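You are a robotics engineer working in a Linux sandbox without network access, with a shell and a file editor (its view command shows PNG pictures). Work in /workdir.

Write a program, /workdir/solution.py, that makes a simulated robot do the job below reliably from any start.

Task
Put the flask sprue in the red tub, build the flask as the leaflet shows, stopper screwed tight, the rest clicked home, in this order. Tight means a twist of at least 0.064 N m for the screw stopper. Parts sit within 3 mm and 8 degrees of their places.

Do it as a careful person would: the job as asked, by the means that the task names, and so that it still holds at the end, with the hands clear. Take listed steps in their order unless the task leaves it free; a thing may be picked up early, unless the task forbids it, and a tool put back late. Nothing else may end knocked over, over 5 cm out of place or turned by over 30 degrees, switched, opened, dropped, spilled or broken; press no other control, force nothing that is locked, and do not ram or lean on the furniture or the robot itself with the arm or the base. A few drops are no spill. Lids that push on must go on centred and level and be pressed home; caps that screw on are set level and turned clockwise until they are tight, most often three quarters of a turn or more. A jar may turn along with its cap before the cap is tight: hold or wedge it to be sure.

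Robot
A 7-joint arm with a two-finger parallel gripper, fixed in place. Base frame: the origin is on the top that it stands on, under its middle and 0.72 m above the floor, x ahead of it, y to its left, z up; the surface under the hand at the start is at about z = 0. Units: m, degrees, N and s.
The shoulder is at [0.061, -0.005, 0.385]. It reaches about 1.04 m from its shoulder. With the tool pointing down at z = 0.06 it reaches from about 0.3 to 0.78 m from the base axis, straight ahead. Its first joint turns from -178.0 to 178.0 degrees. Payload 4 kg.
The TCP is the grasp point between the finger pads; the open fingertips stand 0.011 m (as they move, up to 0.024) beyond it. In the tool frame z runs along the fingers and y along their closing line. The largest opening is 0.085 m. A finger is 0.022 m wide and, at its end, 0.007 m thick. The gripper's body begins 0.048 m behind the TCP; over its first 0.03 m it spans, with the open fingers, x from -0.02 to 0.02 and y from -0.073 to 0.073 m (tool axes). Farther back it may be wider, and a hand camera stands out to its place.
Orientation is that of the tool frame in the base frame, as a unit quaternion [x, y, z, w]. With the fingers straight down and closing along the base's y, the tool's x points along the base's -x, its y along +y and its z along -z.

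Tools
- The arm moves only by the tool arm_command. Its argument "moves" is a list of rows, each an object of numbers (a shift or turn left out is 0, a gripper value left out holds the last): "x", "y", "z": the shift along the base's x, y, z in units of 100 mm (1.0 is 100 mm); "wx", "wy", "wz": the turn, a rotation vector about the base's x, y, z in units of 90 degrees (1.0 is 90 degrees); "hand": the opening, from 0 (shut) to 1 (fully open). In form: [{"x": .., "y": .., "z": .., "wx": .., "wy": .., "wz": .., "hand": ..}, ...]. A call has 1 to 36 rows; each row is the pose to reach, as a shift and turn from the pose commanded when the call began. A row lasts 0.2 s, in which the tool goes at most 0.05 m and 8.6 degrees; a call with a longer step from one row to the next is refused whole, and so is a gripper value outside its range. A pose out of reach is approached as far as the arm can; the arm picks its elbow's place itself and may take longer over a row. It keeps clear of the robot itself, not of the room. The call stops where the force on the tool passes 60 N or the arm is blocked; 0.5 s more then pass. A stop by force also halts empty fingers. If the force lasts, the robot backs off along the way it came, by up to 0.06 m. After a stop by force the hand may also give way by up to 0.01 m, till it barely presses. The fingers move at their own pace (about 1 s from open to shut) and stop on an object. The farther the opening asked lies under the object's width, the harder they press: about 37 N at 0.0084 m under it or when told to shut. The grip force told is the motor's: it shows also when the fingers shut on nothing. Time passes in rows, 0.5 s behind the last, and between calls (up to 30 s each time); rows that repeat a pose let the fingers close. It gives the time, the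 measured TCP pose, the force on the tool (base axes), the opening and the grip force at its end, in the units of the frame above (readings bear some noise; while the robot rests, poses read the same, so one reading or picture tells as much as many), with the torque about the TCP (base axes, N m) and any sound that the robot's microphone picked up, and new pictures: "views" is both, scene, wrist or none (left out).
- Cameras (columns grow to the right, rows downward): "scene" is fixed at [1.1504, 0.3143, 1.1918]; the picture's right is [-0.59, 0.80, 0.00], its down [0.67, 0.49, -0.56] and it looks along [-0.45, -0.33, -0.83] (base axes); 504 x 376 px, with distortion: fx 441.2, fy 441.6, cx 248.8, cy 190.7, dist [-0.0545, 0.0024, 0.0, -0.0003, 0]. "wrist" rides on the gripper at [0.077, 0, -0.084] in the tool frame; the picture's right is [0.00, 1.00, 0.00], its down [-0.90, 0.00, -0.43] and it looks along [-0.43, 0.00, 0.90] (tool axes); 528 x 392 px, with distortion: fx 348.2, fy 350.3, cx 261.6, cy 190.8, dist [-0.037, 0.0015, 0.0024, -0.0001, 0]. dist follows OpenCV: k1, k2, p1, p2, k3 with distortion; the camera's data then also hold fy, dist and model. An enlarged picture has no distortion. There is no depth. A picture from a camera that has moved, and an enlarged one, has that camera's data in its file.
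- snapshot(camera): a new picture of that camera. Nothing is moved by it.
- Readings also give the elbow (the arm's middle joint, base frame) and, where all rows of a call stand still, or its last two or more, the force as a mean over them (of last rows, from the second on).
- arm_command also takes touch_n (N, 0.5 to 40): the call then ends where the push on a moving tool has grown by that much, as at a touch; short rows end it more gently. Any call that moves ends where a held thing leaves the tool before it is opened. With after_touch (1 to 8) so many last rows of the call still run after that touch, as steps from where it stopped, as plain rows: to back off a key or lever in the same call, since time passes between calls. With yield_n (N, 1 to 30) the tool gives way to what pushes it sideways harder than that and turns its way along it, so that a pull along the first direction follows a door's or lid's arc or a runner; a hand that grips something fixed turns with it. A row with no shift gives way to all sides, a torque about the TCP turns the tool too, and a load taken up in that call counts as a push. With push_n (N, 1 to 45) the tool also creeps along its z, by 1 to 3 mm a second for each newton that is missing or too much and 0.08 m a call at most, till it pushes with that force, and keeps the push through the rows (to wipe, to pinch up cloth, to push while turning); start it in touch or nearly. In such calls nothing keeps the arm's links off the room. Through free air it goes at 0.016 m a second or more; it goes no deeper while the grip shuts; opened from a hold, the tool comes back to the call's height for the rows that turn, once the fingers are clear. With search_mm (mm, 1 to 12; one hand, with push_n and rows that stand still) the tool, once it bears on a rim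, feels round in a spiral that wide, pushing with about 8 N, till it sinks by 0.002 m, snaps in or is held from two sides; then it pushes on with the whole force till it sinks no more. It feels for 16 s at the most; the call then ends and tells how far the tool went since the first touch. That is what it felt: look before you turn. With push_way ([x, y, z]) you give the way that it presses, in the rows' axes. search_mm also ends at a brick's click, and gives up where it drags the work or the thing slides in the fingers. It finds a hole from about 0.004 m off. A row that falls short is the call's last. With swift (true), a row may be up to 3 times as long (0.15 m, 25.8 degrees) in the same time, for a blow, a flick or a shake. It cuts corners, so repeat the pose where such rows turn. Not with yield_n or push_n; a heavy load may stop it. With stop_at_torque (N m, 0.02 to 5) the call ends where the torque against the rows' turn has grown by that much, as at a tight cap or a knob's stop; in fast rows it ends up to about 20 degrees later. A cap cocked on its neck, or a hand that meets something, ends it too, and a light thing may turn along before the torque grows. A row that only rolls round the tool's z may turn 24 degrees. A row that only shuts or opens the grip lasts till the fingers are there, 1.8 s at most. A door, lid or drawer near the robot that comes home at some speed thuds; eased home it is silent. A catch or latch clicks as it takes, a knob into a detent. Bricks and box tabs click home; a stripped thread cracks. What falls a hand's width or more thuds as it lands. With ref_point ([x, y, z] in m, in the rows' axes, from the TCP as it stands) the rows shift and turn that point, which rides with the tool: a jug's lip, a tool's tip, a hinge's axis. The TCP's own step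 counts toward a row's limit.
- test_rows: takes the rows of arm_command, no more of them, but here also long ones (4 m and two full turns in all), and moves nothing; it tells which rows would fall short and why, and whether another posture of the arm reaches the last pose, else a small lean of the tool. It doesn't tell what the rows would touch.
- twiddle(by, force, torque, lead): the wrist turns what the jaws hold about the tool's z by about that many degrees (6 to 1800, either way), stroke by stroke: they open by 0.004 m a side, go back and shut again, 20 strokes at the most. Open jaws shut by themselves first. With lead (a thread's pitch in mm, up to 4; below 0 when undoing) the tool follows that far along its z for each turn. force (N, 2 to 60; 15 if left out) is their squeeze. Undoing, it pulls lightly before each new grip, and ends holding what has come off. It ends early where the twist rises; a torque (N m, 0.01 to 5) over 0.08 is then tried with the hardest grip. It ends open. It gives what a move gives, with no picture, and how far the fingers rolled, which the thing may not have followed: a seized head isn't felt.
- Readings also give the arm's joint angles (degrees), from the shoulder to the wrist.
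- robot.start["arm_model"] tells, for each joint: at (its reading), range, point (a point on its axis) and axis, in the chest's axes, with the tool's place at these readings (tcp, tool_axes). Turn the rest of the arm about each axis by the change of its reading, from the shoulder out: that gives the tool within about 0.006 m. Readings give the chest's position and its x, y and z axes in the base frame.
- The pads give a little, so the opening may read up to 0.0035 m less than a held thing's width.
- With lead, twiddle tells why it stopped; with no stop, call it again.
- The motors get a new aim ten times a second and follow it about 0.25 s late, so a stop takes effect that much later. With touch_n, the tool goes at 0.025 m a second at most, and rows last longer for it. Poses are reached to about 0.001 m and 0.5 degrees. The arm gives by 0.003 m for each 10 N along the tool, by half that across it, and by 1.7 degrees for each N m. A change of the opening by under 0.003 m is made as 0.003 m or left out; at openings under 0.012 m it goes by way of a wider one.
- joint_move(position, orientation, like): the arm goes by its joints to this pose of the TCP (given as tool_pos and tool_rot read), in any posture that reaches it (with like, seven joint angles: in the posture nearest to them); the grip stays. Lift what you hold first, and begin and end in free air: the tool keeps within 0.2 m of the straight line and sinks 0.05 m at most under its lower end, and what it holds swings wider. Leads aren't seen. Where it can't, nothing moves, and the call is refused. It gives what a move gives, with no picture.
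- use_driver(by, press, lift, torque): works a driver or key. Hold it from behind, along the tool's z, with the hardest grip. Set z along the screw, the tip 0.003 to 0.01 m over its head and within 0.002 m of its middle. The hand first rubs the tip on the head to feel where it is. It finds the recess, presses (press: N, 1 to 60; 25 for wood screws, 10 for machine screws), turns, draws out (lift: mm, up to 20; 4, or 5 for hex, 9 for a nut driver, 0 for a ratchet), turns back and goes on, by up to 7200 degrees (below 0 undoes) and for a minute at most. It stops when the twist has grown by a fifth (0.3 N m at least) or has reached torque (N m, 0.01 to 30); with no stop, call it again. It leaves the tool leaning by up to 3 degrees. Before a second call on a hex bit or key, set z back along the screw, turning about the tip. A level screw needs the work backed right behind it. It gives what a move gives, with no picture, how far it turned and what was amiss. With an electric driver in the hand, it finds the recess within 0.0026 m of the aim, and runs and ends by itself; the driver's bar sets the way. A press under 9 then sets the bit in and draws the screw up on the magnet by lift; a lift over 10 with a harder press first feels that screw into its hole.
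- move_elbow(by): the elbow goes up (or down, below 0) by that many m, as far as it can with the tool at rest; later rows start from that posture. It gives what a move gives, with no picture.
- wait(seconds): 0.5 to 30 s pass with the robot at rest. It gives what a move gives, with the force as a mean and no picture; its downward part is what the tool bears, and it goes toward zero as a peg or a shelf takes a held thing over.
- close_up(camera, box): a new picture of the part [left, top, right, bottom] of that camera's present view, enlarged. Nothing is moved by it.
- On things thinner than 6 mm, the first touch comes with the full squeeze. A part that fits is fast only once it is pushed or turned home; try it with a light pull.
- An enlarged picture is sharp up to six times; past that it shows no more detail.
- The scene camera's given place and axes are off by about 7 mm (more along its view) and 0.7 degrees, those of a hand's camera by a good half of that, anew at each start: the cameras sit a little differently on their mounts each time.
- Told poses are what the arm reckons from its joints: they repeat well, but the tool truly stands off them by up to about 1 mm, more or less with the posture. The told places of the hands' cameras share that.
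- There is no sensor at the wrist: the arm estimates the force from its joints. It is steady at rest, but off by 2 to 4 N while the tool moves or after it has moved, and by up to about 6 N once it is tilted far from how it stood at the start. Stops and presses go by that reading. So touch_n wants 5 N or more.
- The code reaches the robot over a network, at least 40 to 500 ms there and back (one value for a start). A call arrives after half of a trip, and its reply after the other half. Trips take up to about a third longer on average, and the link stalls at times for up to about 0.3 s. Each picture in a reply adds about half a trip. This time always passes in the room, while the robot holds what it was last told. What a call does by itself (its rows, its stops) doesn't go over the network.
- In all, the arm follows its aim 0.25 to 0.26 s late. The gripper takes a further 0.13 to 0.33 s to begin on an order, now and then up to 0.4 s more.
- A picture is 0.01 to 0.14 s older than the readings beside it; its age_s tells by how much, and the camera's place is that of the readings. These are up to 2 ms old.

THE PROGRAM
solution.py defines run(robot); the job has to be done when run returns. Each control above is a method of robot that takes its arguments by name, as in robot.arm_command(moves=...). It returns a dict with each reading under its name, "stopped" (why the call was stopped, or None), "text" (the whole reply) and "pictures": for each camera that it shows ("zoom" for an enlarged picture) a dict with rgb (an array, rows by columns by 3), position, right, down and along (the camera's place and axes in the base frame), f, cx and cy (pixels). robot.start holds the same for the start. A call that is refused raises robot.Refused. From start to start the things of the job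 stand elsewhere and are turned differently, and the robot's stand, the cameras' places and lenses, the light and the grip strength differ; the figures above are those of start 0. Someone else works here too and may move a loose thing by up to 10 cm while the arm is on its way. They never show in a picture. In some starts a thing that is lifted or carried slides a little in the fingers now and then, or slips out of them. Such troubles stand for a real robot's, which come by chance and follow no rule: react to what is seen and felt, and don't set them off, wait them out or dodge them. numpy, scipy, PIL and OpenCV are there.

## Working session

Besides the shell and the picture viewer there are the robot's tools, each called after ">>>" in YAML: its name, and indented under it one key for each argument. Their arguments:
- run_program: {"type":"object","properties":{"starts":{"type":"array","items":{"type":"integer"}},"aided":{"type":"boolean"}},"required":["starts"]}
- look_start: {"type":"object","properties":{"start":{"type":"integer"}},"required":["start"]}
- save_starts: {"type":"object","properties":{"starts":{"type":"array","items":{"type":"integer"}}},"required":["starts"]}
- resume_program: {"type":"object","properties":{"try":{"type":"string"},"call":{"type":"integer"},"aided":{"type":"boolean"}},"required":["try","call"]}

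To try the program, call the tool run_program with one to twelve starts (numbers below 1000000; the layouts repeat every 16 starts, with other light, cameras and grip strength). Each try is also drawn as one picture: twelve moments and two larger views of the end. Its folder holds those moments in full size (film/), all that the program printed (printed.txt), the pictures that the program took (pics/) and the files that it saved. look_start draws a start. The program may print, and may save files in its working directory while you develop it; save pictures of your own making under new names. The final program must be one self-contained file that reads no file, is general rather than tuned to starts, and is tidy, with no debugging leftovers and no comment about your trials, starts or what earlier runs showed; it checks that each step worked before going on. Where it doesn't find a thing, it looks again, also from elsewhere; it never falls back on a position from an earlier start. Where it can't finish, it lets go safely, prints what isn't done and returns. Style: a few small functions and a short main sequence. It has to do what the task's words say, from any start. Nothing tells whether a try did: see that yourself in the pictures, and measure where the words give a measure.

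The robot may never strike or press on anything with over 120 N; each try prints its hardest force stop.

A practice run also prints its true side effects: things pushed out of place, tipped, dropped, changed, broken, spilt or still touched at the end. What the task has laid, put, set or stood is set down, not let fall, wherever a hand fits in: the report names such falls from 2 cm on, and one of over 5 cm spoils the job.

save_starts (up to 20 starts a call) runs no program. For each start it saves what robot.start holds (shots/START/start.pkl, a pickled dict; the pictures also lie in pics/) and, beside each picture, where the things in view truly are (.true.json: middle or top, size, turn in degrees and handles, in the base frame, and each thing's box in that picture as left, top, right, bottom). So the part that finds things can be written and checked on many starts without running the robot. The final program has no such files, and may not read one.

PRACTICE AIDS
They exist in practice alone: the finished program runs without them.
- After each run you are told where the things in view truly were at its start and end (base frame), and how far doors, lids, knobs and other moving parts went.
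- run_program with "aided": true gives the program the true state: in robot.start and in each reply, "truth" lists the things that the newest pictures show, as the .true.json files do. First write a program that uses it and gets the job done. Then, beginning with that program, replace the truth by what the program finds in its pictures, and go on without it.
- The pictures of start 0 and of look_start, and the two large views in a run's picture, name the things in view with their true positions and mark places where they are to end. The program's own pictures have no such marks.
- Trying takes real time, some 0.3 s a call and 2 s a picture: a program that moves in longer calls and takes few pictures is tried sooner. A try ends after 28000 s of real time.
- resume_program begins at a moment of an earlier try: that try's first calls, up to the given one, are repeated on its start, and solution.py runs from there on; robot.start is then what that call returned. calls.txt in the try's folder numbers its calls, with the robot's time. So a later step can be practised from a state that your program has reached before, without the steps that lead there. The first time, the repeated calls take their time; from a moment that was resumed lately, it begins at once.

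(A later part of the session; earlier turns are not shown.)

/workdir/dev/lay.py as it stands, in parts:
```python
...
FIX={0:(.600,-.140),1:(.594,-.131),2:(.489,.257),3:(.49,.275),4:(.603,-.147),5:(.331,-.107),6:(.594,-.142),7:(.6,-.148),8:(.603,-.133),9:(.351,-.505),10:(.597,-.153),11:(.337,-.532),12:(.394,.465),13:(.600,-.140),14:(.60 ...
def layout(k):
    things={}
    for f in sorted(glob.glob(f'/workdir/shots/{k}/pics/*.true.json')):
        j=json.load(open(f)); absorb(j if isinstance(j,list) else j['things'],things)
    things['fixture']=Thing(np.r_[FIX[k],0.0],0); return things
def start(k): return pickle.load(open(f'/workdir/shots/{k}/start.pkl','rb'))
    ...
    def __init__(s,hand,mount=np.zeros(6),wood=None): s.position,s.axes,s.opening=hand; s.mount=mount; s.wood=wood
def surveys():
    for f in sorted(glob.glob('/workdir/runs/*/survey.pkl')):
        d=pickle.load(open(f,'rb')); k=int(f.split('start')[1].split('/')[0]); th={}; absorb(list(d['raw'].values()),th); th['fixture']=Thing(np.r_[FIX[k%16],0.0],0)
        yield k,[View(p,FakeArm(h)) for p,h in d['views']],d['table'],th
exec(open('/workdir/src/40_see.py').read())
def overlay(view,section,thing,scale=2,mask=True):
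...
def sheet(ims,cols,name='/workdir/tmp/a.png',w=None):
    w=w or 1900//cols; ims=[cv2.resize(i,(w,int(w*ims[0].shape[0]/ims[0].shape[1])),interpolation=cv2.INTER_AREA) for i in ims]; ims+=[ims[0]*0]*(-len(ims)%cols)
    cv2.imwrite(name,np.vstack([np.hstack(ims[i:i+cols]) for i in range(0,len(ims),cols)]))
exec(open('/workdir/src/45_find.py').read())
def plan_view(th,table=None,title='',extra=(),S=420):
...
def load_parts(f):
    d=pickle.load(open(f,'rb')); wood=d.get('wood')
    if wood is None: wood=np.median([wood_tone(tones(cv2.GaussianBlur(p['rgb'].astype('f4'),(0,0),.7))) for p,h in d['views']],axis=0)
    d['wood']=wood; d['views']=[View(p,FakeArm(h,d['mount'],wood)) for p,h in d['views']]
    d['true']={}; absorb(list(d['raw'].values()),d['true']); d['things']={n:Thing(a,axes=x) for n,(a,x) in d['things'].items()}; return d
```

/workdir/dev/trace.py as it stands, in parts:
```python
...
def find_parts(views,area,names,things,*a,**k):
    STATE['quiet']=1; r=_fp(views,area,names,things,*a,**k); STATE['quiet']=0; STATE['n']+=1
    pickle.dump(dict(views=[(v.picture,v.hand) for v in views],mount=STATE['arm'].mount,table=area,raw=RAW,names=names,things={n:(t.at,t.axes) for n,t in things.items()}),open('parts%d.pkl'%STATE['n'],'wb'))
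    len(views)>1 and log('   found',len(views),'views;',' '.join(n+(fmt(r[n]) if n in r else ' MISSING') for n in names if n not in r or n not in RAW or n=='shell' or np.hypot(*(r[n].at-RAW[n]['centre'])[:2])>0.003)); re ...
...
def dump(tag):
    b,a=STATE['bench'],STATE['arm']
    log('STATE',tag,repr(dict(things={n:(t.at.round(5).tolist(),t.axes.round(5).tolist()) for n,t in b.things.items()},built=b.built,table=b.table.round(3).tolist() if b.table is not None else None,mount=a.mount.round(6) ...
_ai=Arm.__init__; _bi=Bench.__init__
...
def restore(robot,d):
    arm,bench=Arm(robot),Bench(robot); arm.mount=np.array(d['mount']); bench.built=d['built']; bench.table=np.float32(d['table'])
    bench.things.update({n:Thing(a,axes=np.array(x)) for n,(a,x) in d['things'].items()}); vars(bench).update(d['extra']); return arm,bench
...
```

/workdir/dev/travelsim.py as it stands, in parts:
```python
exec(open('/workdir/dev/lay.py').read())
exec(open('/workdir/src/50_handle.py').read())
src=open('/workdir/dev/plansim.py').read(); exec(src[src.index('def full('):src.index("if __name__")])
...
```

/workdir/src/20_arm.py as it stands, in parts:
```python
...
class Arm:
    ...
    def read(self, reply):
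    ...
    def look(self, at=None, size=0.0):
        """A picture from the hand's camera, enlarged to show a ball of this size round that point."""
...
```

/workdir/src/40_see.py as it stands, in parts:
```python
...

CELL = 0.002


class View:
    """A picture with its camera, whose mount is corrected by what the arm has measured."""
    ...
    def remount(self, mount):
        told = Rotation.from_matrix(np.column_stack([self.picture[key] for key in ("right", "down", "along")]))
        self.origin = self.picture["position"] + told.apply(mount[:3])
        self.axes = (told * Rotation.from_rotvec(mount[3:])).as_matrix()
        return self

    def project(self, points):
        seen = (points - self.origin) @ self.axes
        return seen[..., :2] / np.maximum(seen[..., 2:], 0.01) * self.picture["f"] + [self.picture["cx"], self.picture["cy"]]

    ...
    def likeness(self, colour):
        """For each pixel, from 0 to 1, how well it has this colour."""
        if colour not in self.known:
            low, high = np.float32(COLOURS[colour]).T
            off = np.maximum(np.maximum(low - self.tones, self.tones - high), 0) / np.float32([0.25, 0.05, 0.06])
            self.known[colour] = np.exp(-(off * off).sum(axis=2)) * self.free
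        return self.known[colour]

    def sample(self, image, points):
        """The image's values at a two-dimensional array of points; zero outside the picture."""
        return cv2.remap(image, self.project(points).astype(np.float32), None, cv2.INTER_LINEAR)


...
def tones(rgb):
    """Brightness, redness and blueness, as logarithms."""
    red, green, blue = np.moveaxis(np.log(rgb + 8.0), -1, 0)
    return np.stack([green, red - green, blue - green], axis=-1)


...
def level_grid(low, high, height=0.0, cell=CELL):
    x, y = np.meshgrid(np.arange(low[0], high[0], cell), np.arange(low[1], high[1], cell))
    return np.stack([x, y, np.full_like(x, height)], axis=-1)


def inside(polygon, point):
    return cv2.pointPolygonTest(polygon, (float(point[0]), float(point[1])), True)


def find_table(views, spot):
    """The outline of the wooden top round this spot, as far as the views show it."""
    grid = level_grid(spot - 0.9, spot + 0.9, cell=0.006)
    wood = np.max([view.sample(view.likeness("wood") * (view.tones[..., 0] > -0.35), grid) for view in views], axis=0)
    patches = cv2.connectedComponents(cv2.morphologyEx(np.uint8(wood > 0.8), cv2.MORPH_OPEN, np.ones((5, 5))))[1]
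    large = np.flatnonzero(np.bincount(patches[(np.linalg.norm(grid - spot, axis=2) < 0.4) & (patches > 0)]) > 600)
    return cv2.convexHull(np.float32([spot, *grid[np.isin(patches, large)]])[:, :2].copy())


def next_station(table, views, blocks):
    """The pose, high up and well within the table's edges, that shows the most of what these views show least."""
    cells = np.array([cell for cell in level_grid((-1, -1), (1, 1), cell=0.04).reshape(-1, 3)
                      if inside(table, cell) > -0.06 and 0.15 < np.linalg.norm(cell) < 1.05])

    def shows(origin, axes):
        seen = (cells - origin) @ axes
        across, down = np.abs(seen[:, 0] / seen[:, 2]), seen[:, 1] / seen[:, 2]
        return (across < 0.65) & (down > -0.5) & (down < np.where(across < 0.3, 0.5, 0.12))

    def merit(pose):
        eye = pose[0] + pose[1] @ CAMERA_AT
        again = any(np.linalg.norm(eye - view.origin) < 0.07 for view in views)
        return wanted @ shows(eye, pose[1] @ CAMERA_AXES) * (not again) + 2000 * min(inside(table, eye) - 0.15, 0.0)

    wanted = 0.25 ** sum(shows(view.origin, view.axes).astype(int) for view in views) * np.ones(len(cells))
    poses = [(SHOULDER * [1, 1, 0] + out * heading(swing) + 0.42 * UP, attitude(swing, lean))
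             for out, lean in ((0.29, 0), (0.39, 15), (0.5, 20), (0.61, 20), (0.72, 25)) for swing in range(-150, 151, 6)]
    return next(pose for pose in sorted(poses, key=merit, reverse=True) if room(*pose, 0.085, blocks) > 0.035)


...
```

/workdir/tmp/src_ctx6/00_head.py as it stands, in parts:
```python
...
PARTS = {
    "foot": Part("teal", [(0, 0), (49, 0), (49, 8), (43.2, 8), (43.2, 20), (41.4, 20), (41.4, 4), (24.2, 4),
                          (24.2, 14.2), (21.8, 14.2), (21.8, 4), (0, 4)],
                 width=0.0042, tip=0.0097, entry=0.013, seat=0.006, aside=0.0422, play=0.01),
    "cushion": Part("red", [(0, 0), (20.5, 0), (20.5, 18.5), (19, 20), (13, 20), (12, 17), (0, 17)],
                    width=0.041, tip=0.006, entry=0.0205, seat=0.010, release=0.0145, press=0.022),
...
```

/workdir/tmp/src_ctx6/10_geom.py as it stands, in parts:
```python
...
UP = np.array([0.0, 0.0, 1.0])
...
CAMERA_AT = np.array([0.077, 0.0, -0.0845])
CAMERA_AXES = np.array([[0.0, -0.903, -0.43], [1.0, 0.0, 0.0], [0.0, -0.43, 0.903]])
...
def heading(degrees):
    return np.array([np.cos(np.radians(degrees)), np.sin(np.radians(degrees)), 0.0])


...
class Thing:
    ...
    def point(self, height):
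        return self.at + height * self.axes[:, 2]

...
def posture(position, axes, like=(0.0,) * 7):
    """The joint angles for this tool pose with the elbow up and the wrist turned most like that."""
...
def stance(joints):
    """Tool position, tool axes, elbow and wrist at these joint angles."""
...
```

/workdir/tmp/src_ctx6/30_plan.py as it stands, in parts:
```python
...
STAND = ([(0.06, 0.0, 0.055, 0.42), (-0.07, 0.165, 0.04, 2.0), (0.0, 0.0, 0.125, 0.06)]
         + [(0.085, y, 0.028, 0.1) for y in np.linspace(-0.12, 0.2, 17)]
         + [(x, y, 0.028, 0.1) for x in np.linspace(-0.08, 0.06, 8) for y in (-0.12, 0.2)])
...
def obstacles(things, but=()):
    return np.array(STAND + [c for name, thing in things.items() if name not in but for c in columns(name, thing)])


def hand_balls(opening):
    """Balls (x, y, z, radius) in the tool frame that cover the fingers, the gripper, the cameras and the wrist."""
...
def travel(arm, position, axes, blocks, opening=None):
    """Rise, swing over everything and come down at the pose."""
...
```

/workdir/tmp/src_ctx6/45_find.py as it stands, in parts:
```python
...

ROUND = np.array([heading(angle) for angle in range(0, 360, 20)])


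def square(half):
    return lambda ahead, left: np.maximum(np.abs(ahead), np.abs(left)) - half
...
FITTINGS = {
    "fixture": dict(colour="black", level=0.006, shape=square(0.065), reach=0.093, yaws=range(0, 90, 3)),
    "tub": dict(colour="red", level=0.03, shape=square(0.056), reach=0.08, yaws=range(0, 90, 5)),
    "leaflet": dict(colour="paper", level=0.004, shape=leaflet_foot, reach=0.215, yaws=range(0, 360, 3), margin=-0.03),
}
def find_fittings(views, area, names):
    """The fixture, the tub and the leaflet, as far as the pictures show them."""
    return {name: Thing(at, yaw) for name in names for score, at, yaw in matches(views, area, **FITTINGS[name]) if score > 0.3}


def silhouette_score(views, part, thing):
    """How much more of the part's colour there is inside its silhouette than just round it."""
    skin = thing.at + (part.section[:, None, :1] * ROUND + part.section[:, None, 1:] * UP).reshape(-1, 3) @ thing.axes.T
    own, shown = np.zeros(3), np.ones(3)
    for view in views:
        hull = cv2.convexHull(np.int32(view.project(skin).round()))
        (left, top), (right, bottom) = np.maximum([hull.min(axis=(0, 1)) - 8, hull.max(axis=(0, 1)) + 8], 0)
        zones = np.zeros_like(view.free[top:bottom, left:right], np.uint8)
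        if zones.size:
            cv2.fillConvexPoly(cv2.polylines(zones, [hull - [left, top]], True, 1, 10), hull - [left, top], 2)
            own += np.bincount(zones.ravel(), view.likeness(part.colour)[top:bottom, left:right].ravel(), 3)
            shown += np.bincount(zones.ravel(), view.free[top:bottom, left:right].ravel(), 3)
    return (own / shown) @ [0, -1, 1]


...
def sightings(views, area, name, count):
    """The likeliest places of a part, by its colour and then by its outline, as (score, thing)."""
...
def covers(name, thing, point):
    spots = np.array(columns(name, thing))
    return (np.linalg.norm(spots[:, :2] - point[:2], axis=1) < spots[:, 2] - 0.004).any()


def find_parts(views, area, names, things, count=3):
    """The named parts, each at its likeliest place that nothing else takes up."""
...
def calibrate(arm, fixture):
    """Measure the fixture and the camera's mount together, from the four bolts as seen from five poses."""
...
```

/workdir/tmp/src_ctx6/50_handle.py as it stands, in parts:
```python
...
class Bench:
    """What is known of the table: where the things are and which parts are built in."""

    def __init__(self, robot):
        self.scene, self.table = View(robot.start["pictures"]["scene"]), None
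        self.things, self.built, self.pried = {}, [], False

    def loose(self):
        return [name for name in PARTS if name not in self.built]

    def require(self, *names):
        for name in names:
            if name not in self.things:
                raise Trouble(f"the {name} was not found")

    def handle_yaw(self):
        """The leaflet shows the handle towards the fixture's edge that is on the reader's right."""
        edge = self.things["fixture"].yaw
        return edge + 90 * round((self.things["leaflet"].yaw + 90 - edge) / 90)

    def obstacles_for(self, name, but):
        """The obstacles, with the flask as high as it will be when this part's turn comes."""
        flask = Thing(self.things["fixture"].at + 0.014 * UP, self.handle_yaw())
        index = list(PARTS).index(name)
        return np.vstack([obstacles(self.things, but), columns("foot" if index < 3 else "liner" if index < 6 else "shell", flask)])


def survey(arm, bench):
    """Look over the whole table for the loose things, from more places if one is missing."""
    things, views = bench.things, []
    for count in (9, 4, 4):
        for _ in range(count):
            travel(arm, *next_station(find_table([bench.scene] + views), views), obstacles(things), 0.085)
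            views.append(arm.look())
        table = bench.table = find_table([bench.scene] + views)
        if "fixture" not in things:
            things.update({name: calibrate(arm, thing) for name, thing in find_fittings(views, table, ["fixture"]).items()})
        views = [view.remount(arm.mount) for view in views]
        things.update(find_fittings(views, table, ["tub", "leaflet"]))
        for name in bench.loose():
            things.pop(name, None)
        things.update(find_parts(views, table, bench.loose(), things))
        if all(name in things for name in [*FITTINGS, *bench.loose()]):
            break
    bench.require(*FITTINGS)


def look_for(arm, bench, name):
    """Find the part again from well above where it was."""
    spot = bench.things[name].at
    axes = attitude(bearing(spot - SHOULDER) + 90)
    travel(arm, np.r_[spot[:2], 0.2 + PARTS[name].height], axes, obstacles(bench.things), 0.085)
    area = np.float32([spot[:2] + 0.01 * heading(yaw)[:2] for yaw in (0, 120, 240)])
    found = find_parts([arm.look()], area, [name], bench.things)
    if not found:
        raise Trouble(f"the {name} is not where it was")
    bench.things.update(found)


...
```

View /workdir/tmp/a.png

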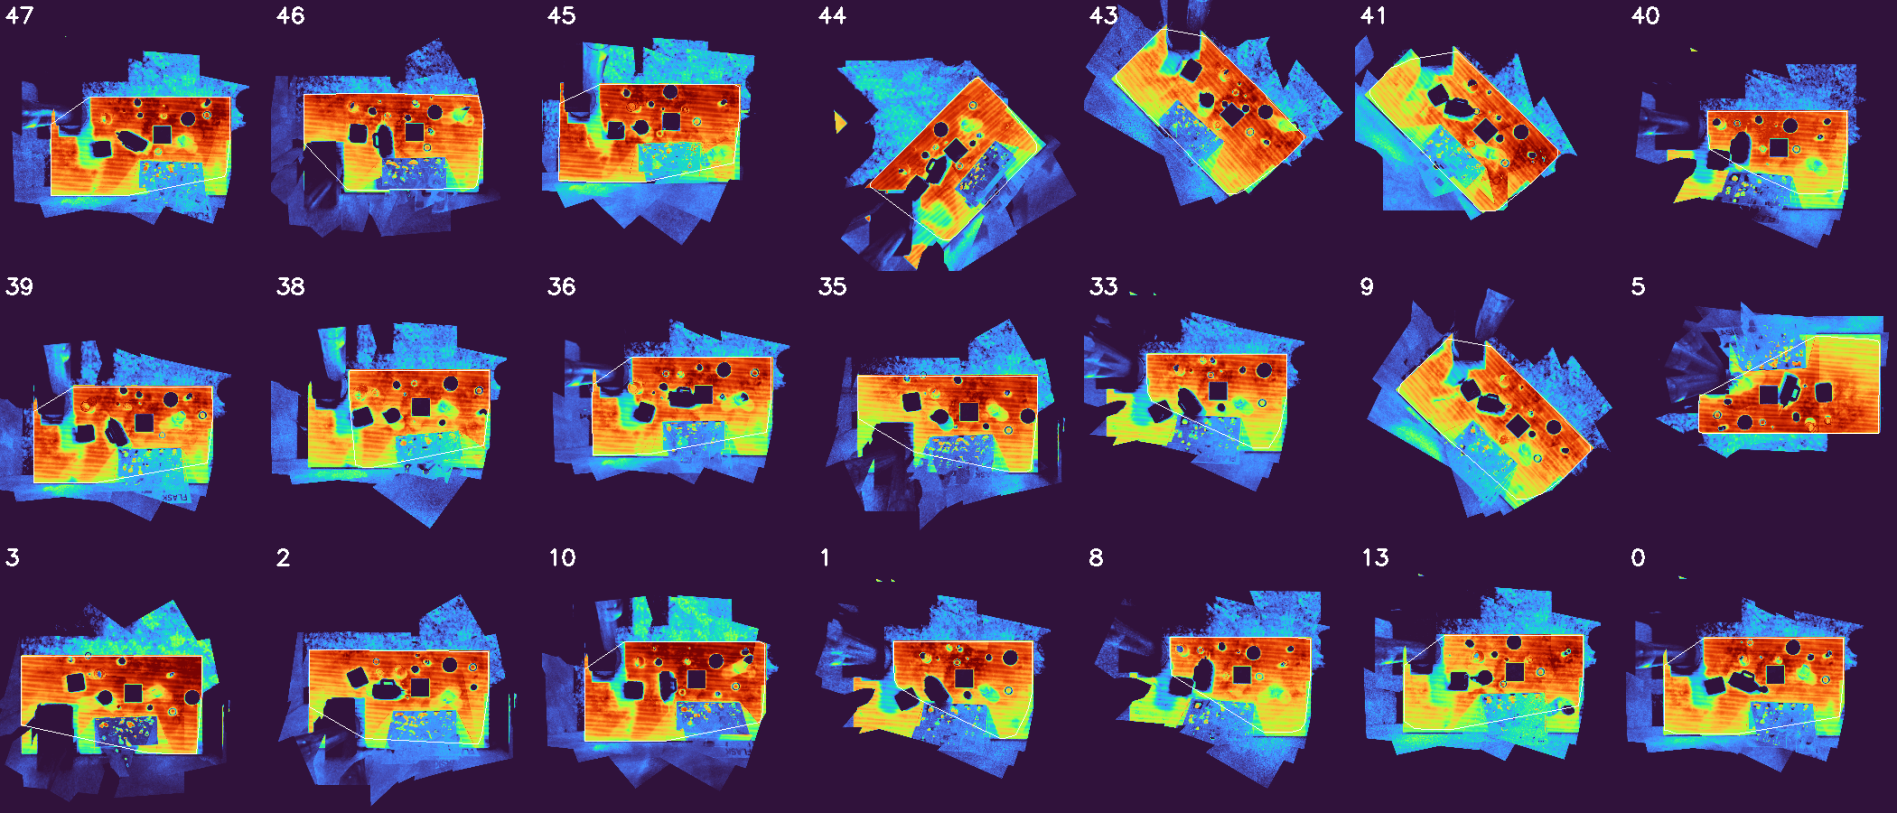

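```bash
cd /workdir && python - <<'EOF'
p='/workdir/src/40_see.py'; s=open(p).read()
a=s.index('def find_table'); b=s.index('def next_station')
s=s[:a]+'''def find_table(views, spot, fixture):
    """The outline of the wooden top round this spot, as far as the views show it; square with the fixture, if that is known."""
    grid = level_grid(spot - 0.9, spot + 0.9, cell=0.006)
    wood = np.max([view.sample(view.likeness("wood") * (view.tones[..., 0] > -0.35), grid) for view in views], axis=0)
    patches = cv2.connectedComponents(cv2.morphologyEx(np.uint8(wood > 0.8), cv2.MORPH_OPEN, np.ones((5, 5))))[1]
    large = np.flatnonzero(np.bincount(patches[(np.linalg.norm(grid - spot, axis=2) < 0.55) & (patches > 0)]) > 500)
    points = np.vstack([spot + 0.05 * ROUND, grid[np.isin(patches, large)]])
    if fixture:
        points = points @ fixture.axes
        points = np.array(list(itertools.product(*zip(points.min(axis=0), points.max(axis=0))))) @ fixture.axes.T
    return hull(points)


'''+s[b:]
s=s.replace('''def inside(polygon, point):''','''def hull(points):
    return cv2.convexHull(np.float32(points[:, :2]))


def inside(polygon, point):''')
s=s.replace("CELL = 0.002\n","CELL = 0.002\nROUND = np.array([heading(angle) for angle in range(0, 360, 20)])\n")
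open(p,'w').write(s)
p='/workdir/src/45_find.py'; s=open(p).read()
s=s.replace('''ROUND = np.array([heading(angle) for angle in range(0, 360, 20)])


''','')
s=s.replace("hull = cv2.convexHull(np.int32(view.project(skin).round()))","rim = np.int32(hull(view.project(skin)).round())")
s=s.replace("[hull.min(axis=(0, 1)) - 8, hull.max(axis=(0, 1)) + 8]","[rim.min(axis=(0, 1)) - 8, rim.max(axis=(0, 1)) + 8]").replace("[hull - [left, top]], True, 1, 10), hull - [left, top], 2)","[rim - [left, top]], True, 1, 10), rim - [left, top], 2)")
open(p,'w').write(s)
p='/workdir/src/50_handle.py'; s=open(p).read()
s=s.replace('''        self.scene, self.table = View(robot.start["pictures"]["scene"]), None
''','''        position, along = (np.array(robot.start["pictures"]["scene"][key]) for key in ("position", "along"))
        self.middle = position - along * position[2] / along[2]
        self.table = hull(self.middle + 0.2 * ROUND)
''')
s=s.replace('''"""What is known of the table: where the things are and which parts are built in."""''','''"""What is known of the table, at whose middle the fixed camera looks: where the things are and which parts are built in."""''')
a=s.index('def survey'); b=s.index('def look_for')
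s=s[:a]+'''def survey(arm, bench):
    """Look over the whole table for the loose things, from more places if one is missing."""
    things, views = bench.things, []
    for count in range(1, 18):
        travel(arm, *next_station(bench.table, views, obstacles(things)), obstacles(things), 0.085)
        views.append(arm.look())
        if count > 2 and "fixture" not in things:
            things.update({name: calibrate(arm, thing) for name, thing in find_fittings(views, bench.table, ["fixture"]).items()})
        views = [view.remount(arm.mount) for view in views]
        if not bench.surveyed:
            bench.table = find_table(views, bench.middle, things.get("fixture"))
        if count in (9, 13, 17):
            things.update(find_fittings(views, bench.table, ["tub", "leaflet"]))
            for name in bench.loose():
                things.pop(name, None)
            things.update(find_parts(views, bench.table, bench.loose(), things))
            if all(name in things for name in [*FITTINGS, *bench.loose()]):
                break
    bench.require(*FITTINGS)
    bench.surveyed = True


'''+s[b:]
s=s.replace("self.things, self.built, self.pried = {}, [], False","self.things, self.built, self.surveyed, self.pried = {}, [], False, False")
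s=s.replace('''    area = np.float32([spot[:2] + 0.01 * heading(yaw)[:2] for yaw in (0, 120, 240)])
    found = find_parts([arm.look()], area, [name], bench.things)''','''    found = find_parts([arm.look()], hull(spot + 0.01 * ROUND), [name], bench.things)''')
open(p,'w').write(s)
EOF
cat > dev/stationsim.py <<'EOF'
exec(open('/workdir/dev/lay.py').read())
# true table rectangles: (front-right corner frame) from fixture
YAW={9:-45,11:-45,12:45}
def table_of(k):
    f=np.r_[FIX[k],0]; y=YAW.get(k,0); a,b=heading(y),heading(y+90)
    if k==5: a,b=-a,-b
    return f,a,b,hull(np.array([f+u*a+v*b for u in(-.73,.47) for v in(-.40,.255)]))
class V:
    def __init__(s,at,axes): s.origin=at+axes@CAMERA_AT; s.axes=axes@CAMERA_AXES
def sees(v,P):
    q=(P-v.origin)@v.axes; ac,dn=np.abs(q[:,0]/q[:,2]),q[:,1]/q[:,2]
    return (q[:,2]>0)&(ac<.75)&(dn>-.545)&(dn<np.where(ac<.33,.57,.15))
if __name__=='__main__':
  rng=np.random.default_rng(0); ims=[]
  for k in range(16):
    f,a,b,T=table_of(k); th=layout(k); P=np.array([t.at*[1,1,0] for n,t in th.items() if n not in('leaflet','sprue')]); names=[n for n in th if n not in('leaflet','sprue')]
    G=np.array([c for c in level_grid((-1,-1),(1.2,1),cell=.02).reshape(-1,3) if inside(T,c)>0 and np.linalg.norm(c)>.17 and not(abs((c-f)@a)<.25 and (c-f)@b<-.15)])
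    for rep in range(3):
        aim=f+a*rng.uniform(-.18,.1)+b*rng.uniform(-.1,.08); table=hull(aim+.2*ROUND); views=[]; wall=9; prev=None
        for c in range(1,10):
            pose=next_station(table,views,np.array(STAND)); views.append(V(*pose))
            j=posture(*pose)
            for q in (np.linspace(prev,j,12) if prev is not None else [j]):
                at,ax=stance(q)[:2]; B=hand_balls(.085); wall=min(wall,((at+B[:,:3]@ax.T-f)@b+.40-B[:,3]).min())
            prev=j
            pts=np.vstack([aim+.05*ROUND,G[np.any([sees(v,G) for v in views],0)]])
            if c>2:
                A=np.column_stack([a,b,UP]); q=pts@A; pts=np.array(list(itertools.product(*zip(q.min(0),q.max(0)))))@A.T
            table=hull(pts)
        n=np.sum([sees(v,P) for v in views],0); d=np.min([np.where(sees(v,P),np.linalg.norm((P-v.origin)[:,:2],axis=1),9) for v in views],0)
        print(k,'wall %.2f'%wall,'least views',n.min(),names[n.argmin()],'farthest %.2f'%d.max(),names[d.argmax()],'unseen %.2f'%(1-np.any([sees(v,G[np.linalg.norm(G,axis=1)<1.03]) for v in views],0).mean()))
    ims.append(plan_view(th,T,str(k),[v.origin for v in views],S=200))
  sheet(ims,6)
EOF
python dev/stationsim.py
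```

```text
0 wall 0.13 least views 2 collar farthest 0.32 spring unseen 0.01
0 wall 0.10 least views 2 strainer farthest 0.24 spring unseen 0.01
0 wall 0.14 least views 3 foot farthest 0.21 strainer unseen 0.01
1 wall 0.12 least views 3 foot farthest 0.19 foot unseen 0.01
1 wall 0.13 least views 3 foot farthest 0.19 foot unseen 0.01
1 wall 0.07 least views 3 foot farthest 0.20 stopper unseen 0.01
2 wall 0.13 least views 2 strainer farthest 0.26 strainer unseen 0.03
2 wall 0.12 least views 1 button farthest 0.26 button unseen 0.03
2 wall 0.12 least views 1 button farthest 0.21 button unseen 0.03
3 wall 0.11 least views 1 stopper farthest 0.35 stopper unseen 0.04
3 wall 0.13 least views 1 gasket farthest 0.26 stopper unseen 0.03
3 wall 0.13 least views 2 gasket farthest 0.26 stopper unseen 0.04
4 wall 0.08 least views 3 collar farthest 0.24 gasket unseen 0.00
4 wall 0.09 least views 3 tub farthest 0.23 cup unseen 0.00
4 wall 0.09 least views 3 tub farthest 0.23 cup unseen 0.00
5 wall 0.13 least views 0 tub farthest 9.00 tub unseen 0.57
5 wall 0.13 least views 1 strainer farthest 0.37 collar unseen 0.00
5 wall 0.13 least views 0 tub farthest 9.00 tub unseen 0.58
6 wall 0.08 least views 2 collar farthest 0.22 collar unseen 0.00
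6 wall 0.08 least views 2 collar farthest 0.24 cup unseen 0.00
6 wall 0.08 least views 2 collar farthest 0.24 cup unseen 0.00
7 wall 0.08 least views 2 collar farthest 0.24 cup unseen 0.00
7 wall 0.09 least views 2 collar farthest 0.23 cup unseen 0.00
7 wall 0.14 least views 2 collar farthest 0.21 cup unseen 0.00
8 wall 0.12 least views 3 cushion farthest 0.29 cup unseen 0.01
8 wall 0.12 least views 3 foot farthest 0.24 cup unseen 0.01
8 wall 0.12 least views 3 foot farthest 0.24 cup unseen 0.01
9 wall 0.14 least views 3 cushion farthest 0.17 button unseen 0.00
9 wall 0.10 least views 4 cushion farthest 0.20 button unseen 0.01
9 wall 0.14 least views 3 cushion farthest 0.17 button unseen 0.00
10 wall 0.09 least views 3 foot farthest 0.26 cup unseen 0.00
10 wall 0.12 least views 2 button farthest 0.26 button unseen 0.00
10 wall 0.12 least views 2 button farthest 0.26 button unseen 0.00
11 wall 0.08 least views 2 liner farthest 0.18 tub unseen 0.00
11 wall 0.11 least views 2 liner farthest 0.23 button unseen 0.00
11 wall 0.10 least views 1 liner farthest 0.25 liner unseen 0.00
12 wall 0.10 least views 3 foot farthest 0.18 button unseen 0.00
12 wall 0.13 least views 1 button farthest 0.22 collar unseen 0.00
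12 wall 0.12 least views 3 foot farthest 0.23 button unseen 0.00
13 wall 0.10 least views 2 liner farthest 0.26 inner cup unseen 0.01
13 wall 0.10 least views 2 liner farthest 0.24 inner cup unseen 0.01
13 wall 0.10 least views 2 liner farthest 0.24 inner cup unseen 0.01
14 wall 0.15 least views 2 liner farthest 0.26 spring unseen 0.01
14 wall 0.14 least views 2 inner cup farthest 0.19 cup unseen 0.01
14 wall 0.15 least views 2 liner farthest 0.26 spring unseen 0.01
15 wall 0.09 least views 3 collar farthest 0.25 cup unseen 0.01
15 wall 0.13 least views 2 collar farthest 0.24 strainer unseen 0.01
15 wall 0.09 least views 3 collar farthest 0.25 cup unseen 0.01
```

View /workdir/tmp/a.png

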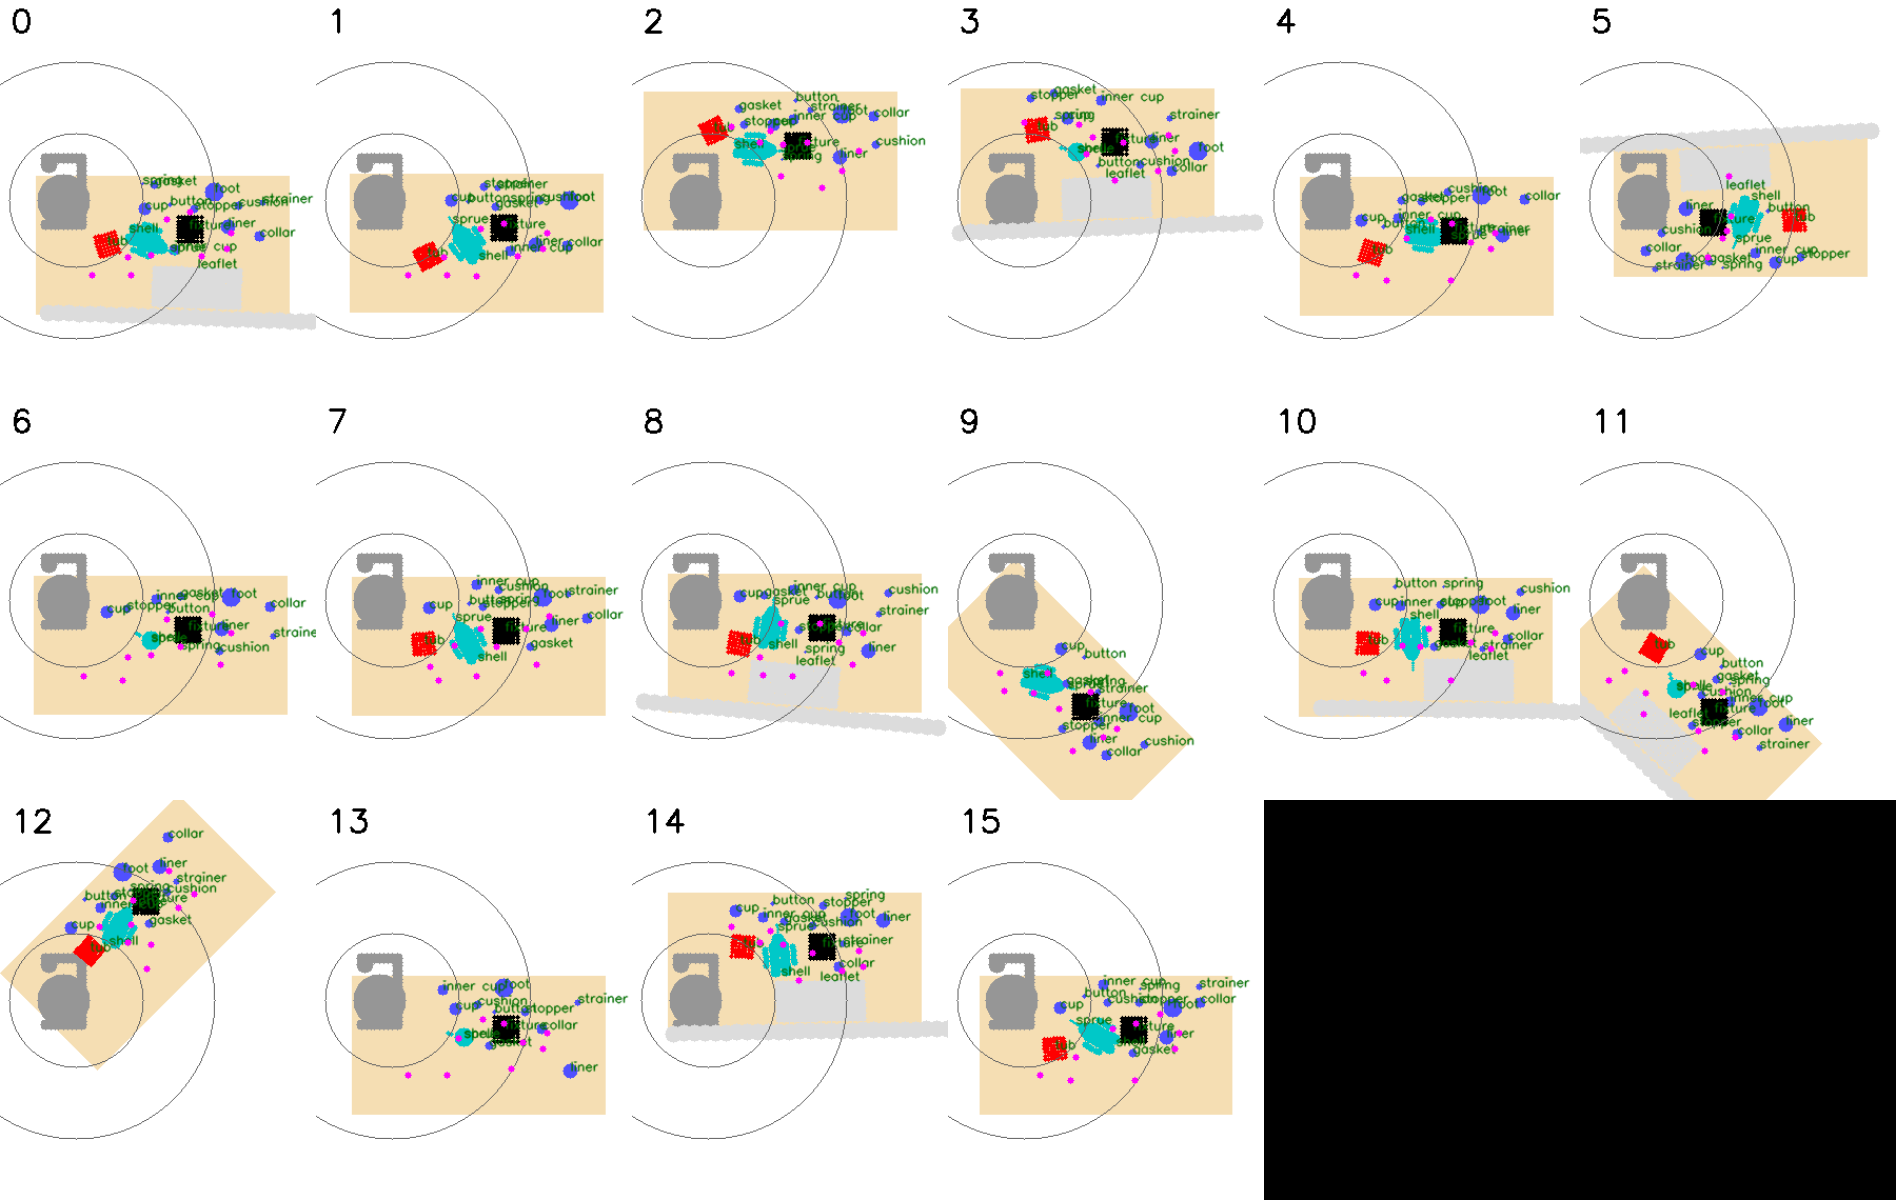

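```bash
cd /workdir && python - <<'EOF'
p='/workdir/src/40_see.py'; s=open(p).read()
s=s.replace("if inside(table, cell) > -0.06 and","if inside(table, cell) > -0.1 and")
s=s.replace('''        again = any(np.linalg.norm(eye - view.origin) < 0.07 for view in views)
        return wanted @ shows(eye, pose[1] @ CAMERA_AXES) * (not again) + 2000 * min(inside(table, eye) - 0.15, 0.0)
''','''        again = any(np.linalg.norm(eye - view.origin) < 0.07 for view in views)
        near_edge = np.interp(inside(table, eye), [-1.0, 0.06, 0.15], [3000, 15, 0])
        return wanted @ shows(eye, pose[1] @ CAMERA_AXES) - near_edge - 300 * again
''')
s=s.replace("((0.29, 0), (0.39, 15), (0.5, 20), (0.61, 20), (0.72, 25))","((0.29, 0), (0.34, 10), (0.39, 15), (0.5, 20), (0.61, 20), (0.72, 25))")
open(p,'w').write(s)
EOF
sed -i 's/hull(aim+.2\*ROUND)/hull(aim+.12*ROUND)/; s/range(3):/range(4):/' dev/stationsim.py; python dev/stationsim.py | awk '{print}' | sed 's/least views/lv/; s/farthest/far/' | paste - - 
```

```text
0 wall -0.02 lv 2 collar far 0.21 strainer unseen 0.00	0 wall 0.03 lv 2 spring far 0.21 strainer unseen 0.00
0 wall 0.02 lv 1 strainer far 0.21 strainer unseen 0.00	0 wall 0.02 lv 2 foot far 0.21 spring unseen 0.00
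1 wall -0.01 lv 1 foot far 0.16 collar unseen 0.00	1 wall 0.02 lv 2 stopper far 0.19 stopper unseen 0.00
1 wall -0.01 lv 2 cushion far 0.20 foot unseen 0.01	1 wall -0.02 lv 3 foot far 0.25 stopper unseen 0.00
2 wall 0.07 lv 2 strainer far 0.21 button unseen 0.00	2 wall 0.07 lv 2 strainer far 0.26 button unseen 0.00
2 wall 0.11 lv 2 collar far 0.18 collar unseen 0.00	2 wall 0.07 lv 2 strainer far 0.21 button unseen 0.00
3 wall 0.05 lv 2 inner cup far 0.23 inner cup unseen 0.00	3 wall 0.05 lv 2 gasket far 0.19 inner cup unseen 0.00
3 wall 0.10 lv 2 gasket far 0.17 inner cup unseen 0.00	3 wall 0.05 lv 2 inner cup far 0.23 inner cup unseen 0.00
4 wall 0.03 lv 1 collar far 0.26 cup unseen 0.00	4 wall 0.04 lv 2 collar far 0.26 cup unseen 0.00
4 wall 0.01 lv 1 collar far 0.23 cup unseen 0.00	4 wall 0.03 lv 2 foot far 0.26 cup unseen 0.00
5 wall 0.15 lv 1 collar far 0.29 collar unseen 0.00	5 wall 0.15 lv 1 collar far 0.29 collar unseen 0.00
5 wall 0.13 lv 2 collar far 0.34 collar unseen 0.00	5 wall 0.14 lv 2 collar far 0.29 collar unseen 0.00
6 wall 0.04 lv 1 collar far 0.22 collar unseen 0.00	6 wall 0.02 lv 1 collar far 0.21 cup unseen 0.00
6 wall 0.04 lv 2 collar far 0.23 cup unseen 0.00	6 wall 0.01 lv 1 collar far 0.22 collar unseen 0.00
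7 wall 0.01 lv 1 strainer far 0.22 cup unseen 0.00	7 wall 0.02 lv 2 collar far 0.23 stopper unseen 0.00
7 wall 0.01 lv 2 collar far 0.21 strainer unseen 0.00	7 wall 0.03 lv 1 strainer far 0.21 strainer unseen 0.00
8 wall 0.06 lv 3 cushion far 0.23 cup unseen 0.00	8 wall 0.01 lv 2 cushion far 0.22 cup unseen 0.00
8 wall 0.01 lv 3 foot far 0.23 cup unseen 0.00	8 wall -0.00 lv 1 cushion far 0.25 cup unseen 0.00
9 wall 0.05 lv 2 cushion far 0.15 cushion unseen 0.00	9 wall 0.08 lv 2 cushion far 0.15 cushion unseen 0.00
9 wall 0.05 lv 2 cushion far 0.15 cushion unseen 0.00	9 wall 0.05 lv 2 foot far 0.16 cup unseen 0.00
10 wall 0.05 lv 2 cushion far 0.23 spring unseen 0.00	10 wall 0.02 lv 1 cushion far 0.24 cup unseen 0.00
10 wall 0.02 lv 1 cushion far 0.24 cup unseen 0.00	10 wall 0.04 lv 1 cushion far 0.23 cushion unseen 0.00
11 wall 0.06 lv 1 liner far 0.18 liner unseen 0.00	11 wall 0.04 lv 2 foot far 0.24 liner unseen 0.00
11 wall 0.06 lv 1 liner far 0.18 liner unseen 0.00	11 wall 0.04 lv 2 foot far 0.24 liner unseen 0.00
12 wall 0.12 lv 2 button far 0.19 foot unseen 0.00	12 wall 0.11 lv 1 foot far 0.20 button unseen 0.00
12 wall 0.12 lv 2 button far 0.25 foot unseen 0.00	12 wall 0.11 lv 1 foot far 0.20 button unseen 0.00
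13 wall 0.03 lv 2 liner far 0.20 strainer unseen 0.00	13 wall 0.02 lv 1 strainer far 0.20 strainer unseen 0.00
13 wall 0.03 lv 2 liner far 0.20 strainer unseen 0.00	13 wall 0.02 lv 2 strainer far 0.22 cushion unseen 0.00
14 wall 0.10 lv 2 liner far 0.25 button unseen 0.01	14 wall 0.10 lv 2 liner far 0.25 button unseen 0.01
14 wall 0.07 lv 2 cushion far 0.26 button unseen 0.00	14 wall 0.10 lv 2 liner far 0.26 button unseen 0.00
15 wall 0.03 lv 1 collar far 0.24 strainer unseen 0.00	15 wall 0.01 lv 2 foot far 0.23 cup unseen 0.00
15 wall 0.04 lv 1 collar far 0.24 inner cup unseen 0.00	15 wall 0.01 lv 2 foot far 0.23 cup unseen 0.00
```

```bash
cd /workdir && python - <<'EOF'
p='/workdir/src/40_see.py'; s=open(p).read()
s=s.replace('''        near_edge = np.interp(inside(table, eye), [-1.0, 0.06, 0.15], [3000, 15, 0])
        return wanted @ shows(eye, pose[1] @ CAMERA_AXES) - near_edge - 300 * again
''','''        return wanted @ shows(eye, pose[1] @ CAMERA_AXES) + 800 * min(inside(table, eye) - 0.17, 0.0) - 300 * again
''')
open(p,'w').write(s)
EOF
python dev/stationsim.py | sed 's/least views/lv/; s/farthest/far/; s/unseen/u/' | paste - - - -
```

```text
0 wall 0.12 lv 2 strainer far 0.21 foot u 0.01	0 wall 0.12 lv 2 strainer far 0.24 spring u 0.01	0 wall 0.10 lv 2 strainer far 0.21 strainer u 0.01	0 wall 0.09 lv 3 foot far 0.21 strainer u 0.01
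1 wall 0.08 lv 3 foot far 0.19 foot u 0.01	1 wall 0.12 lv 3 foot far 0.19 stopper u 0.01	1 wall 0.11 lv 3 foot far 0.17 strainer u 0.01	1 wall 0.14 lv 2 foot far 0.25 stopper u 0.03
2 wall 0.12 lv 1 gasket far 0.23 gasket u 0.04	2 wall 0.11 lv 1 gasket far 0.26 gasket u 0.04	2 wall 0.11 lv 2 inner cup far 0.18 gasket u 0.03	2 wall 0.12 lv 1 gasket far 0.23 gasket u 0.04
3 wall 0.10 lv 2 foot far 0.22 stopper u 0.02	3 wall 0.10 lv 2 inner cup far 0.22 stopper u 0.02	3 wall 0.10 lv 2 foot far 0.22 stopper u 0.02	3 wall 0.10 lv 2 foot far 0.22 stopper u 0.02
4 wall 0.12 lv 1 collar far 0.23 cup u 0.01	4 wall 0.12 lv 2 collar far 0.24 gasket u 0.01	4 wall 0.12 lv 3 foot far 0.23 cup u 0.01	4 wall 0.08 lv 3 foot far 0.23 cup u 0.00
5 wall 0.14 lv 1 collar far 0.29 collar u 0.00	5 wall 0.14 lv 1 collar far 0.29 collar u 0.00	5 wall 0.14 lv 1 collar far 0.34 collar u 0.00	5 wall 0.11 lv 1 strainer far 0.37 collar u 0.00
6 wall 0.12 lv 1 collar far 0.21 cup u 0.02	6 wall 0.08 lv 2 collar far 0.24 cup u 0.00	6 wall 0.11 lv 2 strainer far 0.24 cup u 0.01	6 wall 0.08 lv 1 collar far 0.21 cup u 0.00
7 wall 0.12 lv 2 collar far 0.22 cup u 0.01	7 wall 0.09 lv 1 strainer far 0.19 cup u 0.00	7 wall 0.09 lv 2 collar far 0.23 cushion u 0.00	7 wall 0.12 lv 1 strainer far 0.23 cup u 0.01
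8 wall 0.12 lv 3 cushion far 0.29 cup u 0.01	8 wall 0.08 lv 3 cushion far 0.23 cup u 0.00	8 wall 0.08 lv 2 cushion far 0.23 cup u 0.01	8 wall 0.08 lv 3 cushion far 0.26 cup u 0.01
9 wall 0.07 lv 3 cushion far 0.15 cushion u 0.00	9 wall 0.08 lv 2 cushion far 0.15 cushion u 0.00	9 wall 0.07 lv 3 cushion far 0.15 cushion u 0.00	9 wall 0.08 lv 2 cushion far 0.16 cup u 0.00
10 wall 0.12 lv 2 cushion far 0.34 button u 0.01	10 wall 0.05 lv 1 cushion far 0.23 cushion u 0.00	10 wall 0.05 lv 1 cushion far 0.23 cushion u 0.00	10 wall 0.12 lv 2 cushion far 0.23 cushion u 0.01
11 wall 0.10 lv 2 foot far 0.18 liner u 0.00	11 wall 0.10 lv 2 liner far 0.24 liner u 0.00	11 wall 0.10 lv 2 foot far 0.18 liner u 0.01	11 wall 0.10 lv 2 liner far 0.24 liner u 0.00
12 wall 0.11 lv 2 foot far 0.18 foot u 0.00	12 wall 0.13 lv 1 button far 0.25 button u 0.00	12 wall 0.15 lv 1 button far 0.20 button u 0.00	12 wall 0.13 lv 1 button far 0.25 button u 0.00
13 wall 0.18 lv 2 liner far 0.22 foot u 0.01	13 wall 0.10 lv 2 liner far 0.20 strainer u 0.01	13 wall 0.15 lv 2 liner far 0.22 inner cup u 0.01	13 wall 0.12 lv 2 liner far 0.22 foot u 0.00
14 wall 0.14 lv 1 spring far 0.20 stopper u 0.01	14 wall 0.12 lv 2 liner far 0.23 spring u 0.01	14 wall 0.12 lv 2 liner far 0.26 spring u 0.01	14 wall 0.10 lv 2 liner far 0.19 stopper u 0.01
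15 wall 0.10 lv 1 collar far 0.23 cup u 0.02	15 wall 0.05 lv 3 foot far 0.24 strainer u 0.00	15 wall 0.05 lv 2 collar far 0.25 cup u 0.01	15 wall 0.11 lv 3 foot far 0.24 strainer u 0.02
```

```bash
cd /workdir && sed -i 's/for count in range(1, 18):/for count in range(1, 19):/; s/if count in (9, 13, 17):/if count in (10, 14, 18):/; s/hull(self.middle + 0.2 \* ROUND)/hull(self.middle + 0.12 * ROUND)/' src/50_handle.py && sed -i "s/mount=STATE\['arm'\].mount,table=area/mount=STATE['arm'].mount,wood=STATE['arm'].wood,table=area/; s/mount=a.mount.round(6).tolist(),/mount=a.mount.round(6).tolist(),wood=a.wood.round(4).tolist(),/; s/arm.mount=np.array(d\['mount'\]);/arm.mount=np.array(d['mount']); arm.wood=np.array(d['wood']) if 'wood' in d else None;/" dev/trace.py && cat > dev/findeval.py <<'EOF'
exec(open('/workdir/dev/lay.py').read())
from multiprocessing import Pool
cv2.setNumThreads(1)
def one(f):
    d=load_parts(f)
    if len(d['views'])<9: return None
    vs=d['views']; fx=d['things']['fixture']; T=find_table(vs,fx.at,fx); out={}; tr=d['true']
    fit_=find_fittings(vs,T,['tub','leaflet']); things={**d['things'],**fit_}
    S={n:sightings(vs,T,n,3) for n in d['names']}
    for n in d['names']:
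        if n not in tr: continue
        good=[s for s,t in S[n] if np.linalg.norm((t.point(PARTS[n].height/2)-tr[n].point(PARTS[n].height/2))[:2])<0.012]
        bad=[(s,t) for s,t in S[n] if np.linalg.norm((t.point(PARTS[n].height/2)-tr[n].point(PARTS[n].height/2))[:2])>=0.012 and not any(covers(o,x,t.point(.01)) for o,x in {**tr,**things}.items() if o not in(n,'sprue'))]
        out[n]=(max(good,default=0),max([s for s,t in bad],default=0))
    return f,out,{n:np.linalg.norm((fit_[n].at-tr[n].at)[:2]) if n in fit_ and n in tr else None for n in('tub',)},list(fit_)
if __name__=='__main__':
    fs=[f for g in sys.argv[1:] for f in sorted(glob.glob(f'/workdir/runs/{g}/parts1.pkl'))]
    R=[r for r in Pool(2).map(one,fs) if r]
    print(len(R),[ (f.split('/')[3],e,l) for f,o,e,l in R if len(l)<2 or (e['tub'] or 0)>.01])
    for n in PARTS:
        a=np.array([o[n] for f,o,*_ in R if n in o]); nm=[f.split('/')[3][-6:] for f,o,*_ in R if n in o]; m=a[:,0]-a[:,1]
        print('%-10s true min %.2f (%s) med %.2f | false max %.2f (%s) | margin min %.2f (%s)'%(n,a[:,0].min(),nm[a[:,0].argmin()],np.median(a[:,0]),a[:,1].max(),nm[a[:,1].argmax()],m.min(),nm[m.argmin()]),np.round(np.sort(m)[:4],2))
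EOF
time python dev/findeval.py '046_*' '043_*' '042_*'
```

```text
19 [('046_start40', {'tub': np.float64(0.01055010719775606)}, ['tub', 'leaflet']), ('046_start43', {'tub': np.float64(0.010794795274799266)}, ['tub', 'leaflet']), ('043_start1', {'tub': np.float64(0.013919823572046876)}, ['tub', 'leaflet']), ('043_start10', {'tub': np.float64(0.011137071738054635)}, ['tub', 'leaflet']), ('042_start8', {'tub': np.float64(0.01096667823744702)}, ['tub', 'leaflet'])]
foot       true min 0.77 (tart40) med 0.88 | false max 0.45 (tart40) | margin min 0.32 (tart40) [0.32 0.4  0.43 0.45]
cushion    true min 0.83 (tart10) med 1.13 | false max 0.57 (tart46) | margin min 0.36 (tart10) [0.36 0.5  0.59 0.6 ]
liner      true min 0.72 (start5) med 1.20 | false max 0.56 (tart45) | margin min 0.28 (start5) [0.28 0.59 0.6  0.64]
collar     true min 1.13 (tart38) med 1.18 | false max 0.57 (tart38) | margin min 0.56 (tart38) [0.56 0.64 0.64 0.65]
strainer   true min 0.54 (tart13) med 0.78 | false max 0.38 (start5) | margin min 0.26 (tart13) [0.26 0.26 0.39 0.41]
shell      true min 0.87 (tart43) med 1.17 | false max 0.55 (start9) | margin min 0.42 (tart43) [0.42 0.46 0.48 0.5 ]
gasket     true min 0.77 (start9) med 1.19 | false max 0.48 (tart40) | margin min 0.37 (tart40) [0.37 0.61 0.76 0.77]
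stopper    true min 1.06 (tart46) med 1.18 | false max 0.64 (tart38) | margin min 0.49 (tart38) [0.49 0.52 0.66 0.78]
spring     true min 1.10 (start0) med 1.26 | false max 0.85 (tart38) | margin min 0.29 (tart36) [0.29 0.32 0.34 0.34]
button     true min 0.78 (tart47) med 1.08 | false max 0.68 (tart35) | margin min 0.23 (start3) [0.23 0.3  0.34 0.44]
inner cup  true min 1.01 (start0) med 1.19 | false max 0.55 (tart40) | margin min 0.54 (tart40) [0.54 1.01 1.05 1.07]
cup        true min 1.19 (start1) med 1.29 | false max 0.68 (start1) | margin min 0.51 (start1) [0.51 0.76 0.77 0.8 ]
real	3m30.707s
user	6m22.533s
sys	0m27.366s
```

```bash
cd /workdir && cat > tmp/t5.py <<'EOF'
exec(open('/workdir/dev/stationsim.py').read().split("if __name__")[0])
for k in list(range(16))+list(range(1000,1040)):
    s=start(k); j=np.array(s['joint angles']); at=np.array(s['tool_pos']); ax=Rotation.from_quat(s['tool_rot']).as_matrix()
    f,a,b,T=table_of(k%16); at2=np.r_[at[:2],max(.42,at[2])]
    g=posture(at,ax,j); P=np.array([stance(q)[0] for q in np.linspace(j,g,30)])
    B=hand_balls(.085); wall=min(((p+B[:,:3]@x.T-f)@b+.40-B[:,3]).min() for p,x,*_ in map(stance,np.linspace(j,g,30)))
    dev=np.linalg.norm(P-at,axis=1).max()
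    if dev>.035 or wall<.08: print(k,np.round(j).astype(int),np.round(g).astype(int),'dev %.3f wall %.2f low %.2f'%(dev,wall,P[:,2].min()-at[2]),'fk err %.3f'%np.linalg.norm(stance(j)[0]-at))
EOF
python tmp/t5.py
```

```text
1002 [ -59   25    3   88   -2   68 -118] [ -61   25    0   88    0   68 -119] dev 0.002 wall 0.07 low -0.00 fk err 0.002
1011 [-135  -47  -78   85  -47  102 -131] [  -1   15    0   87    0   78 -180] dev 0.190 wall 0.00 low -0.00 fk err 0.016
1013 [-13  37 -50  89  30  68 137] [ 17  28   0  90   0  62 163] dev 0.022 wall 0.08 low -0.02 fk err 0.011
1037 [-42  38 -92  84  39  95 134] [  7  12   0  86   0  82 173] dev 0.053 wall 0.51 low -0.05 fk err 0.017
```

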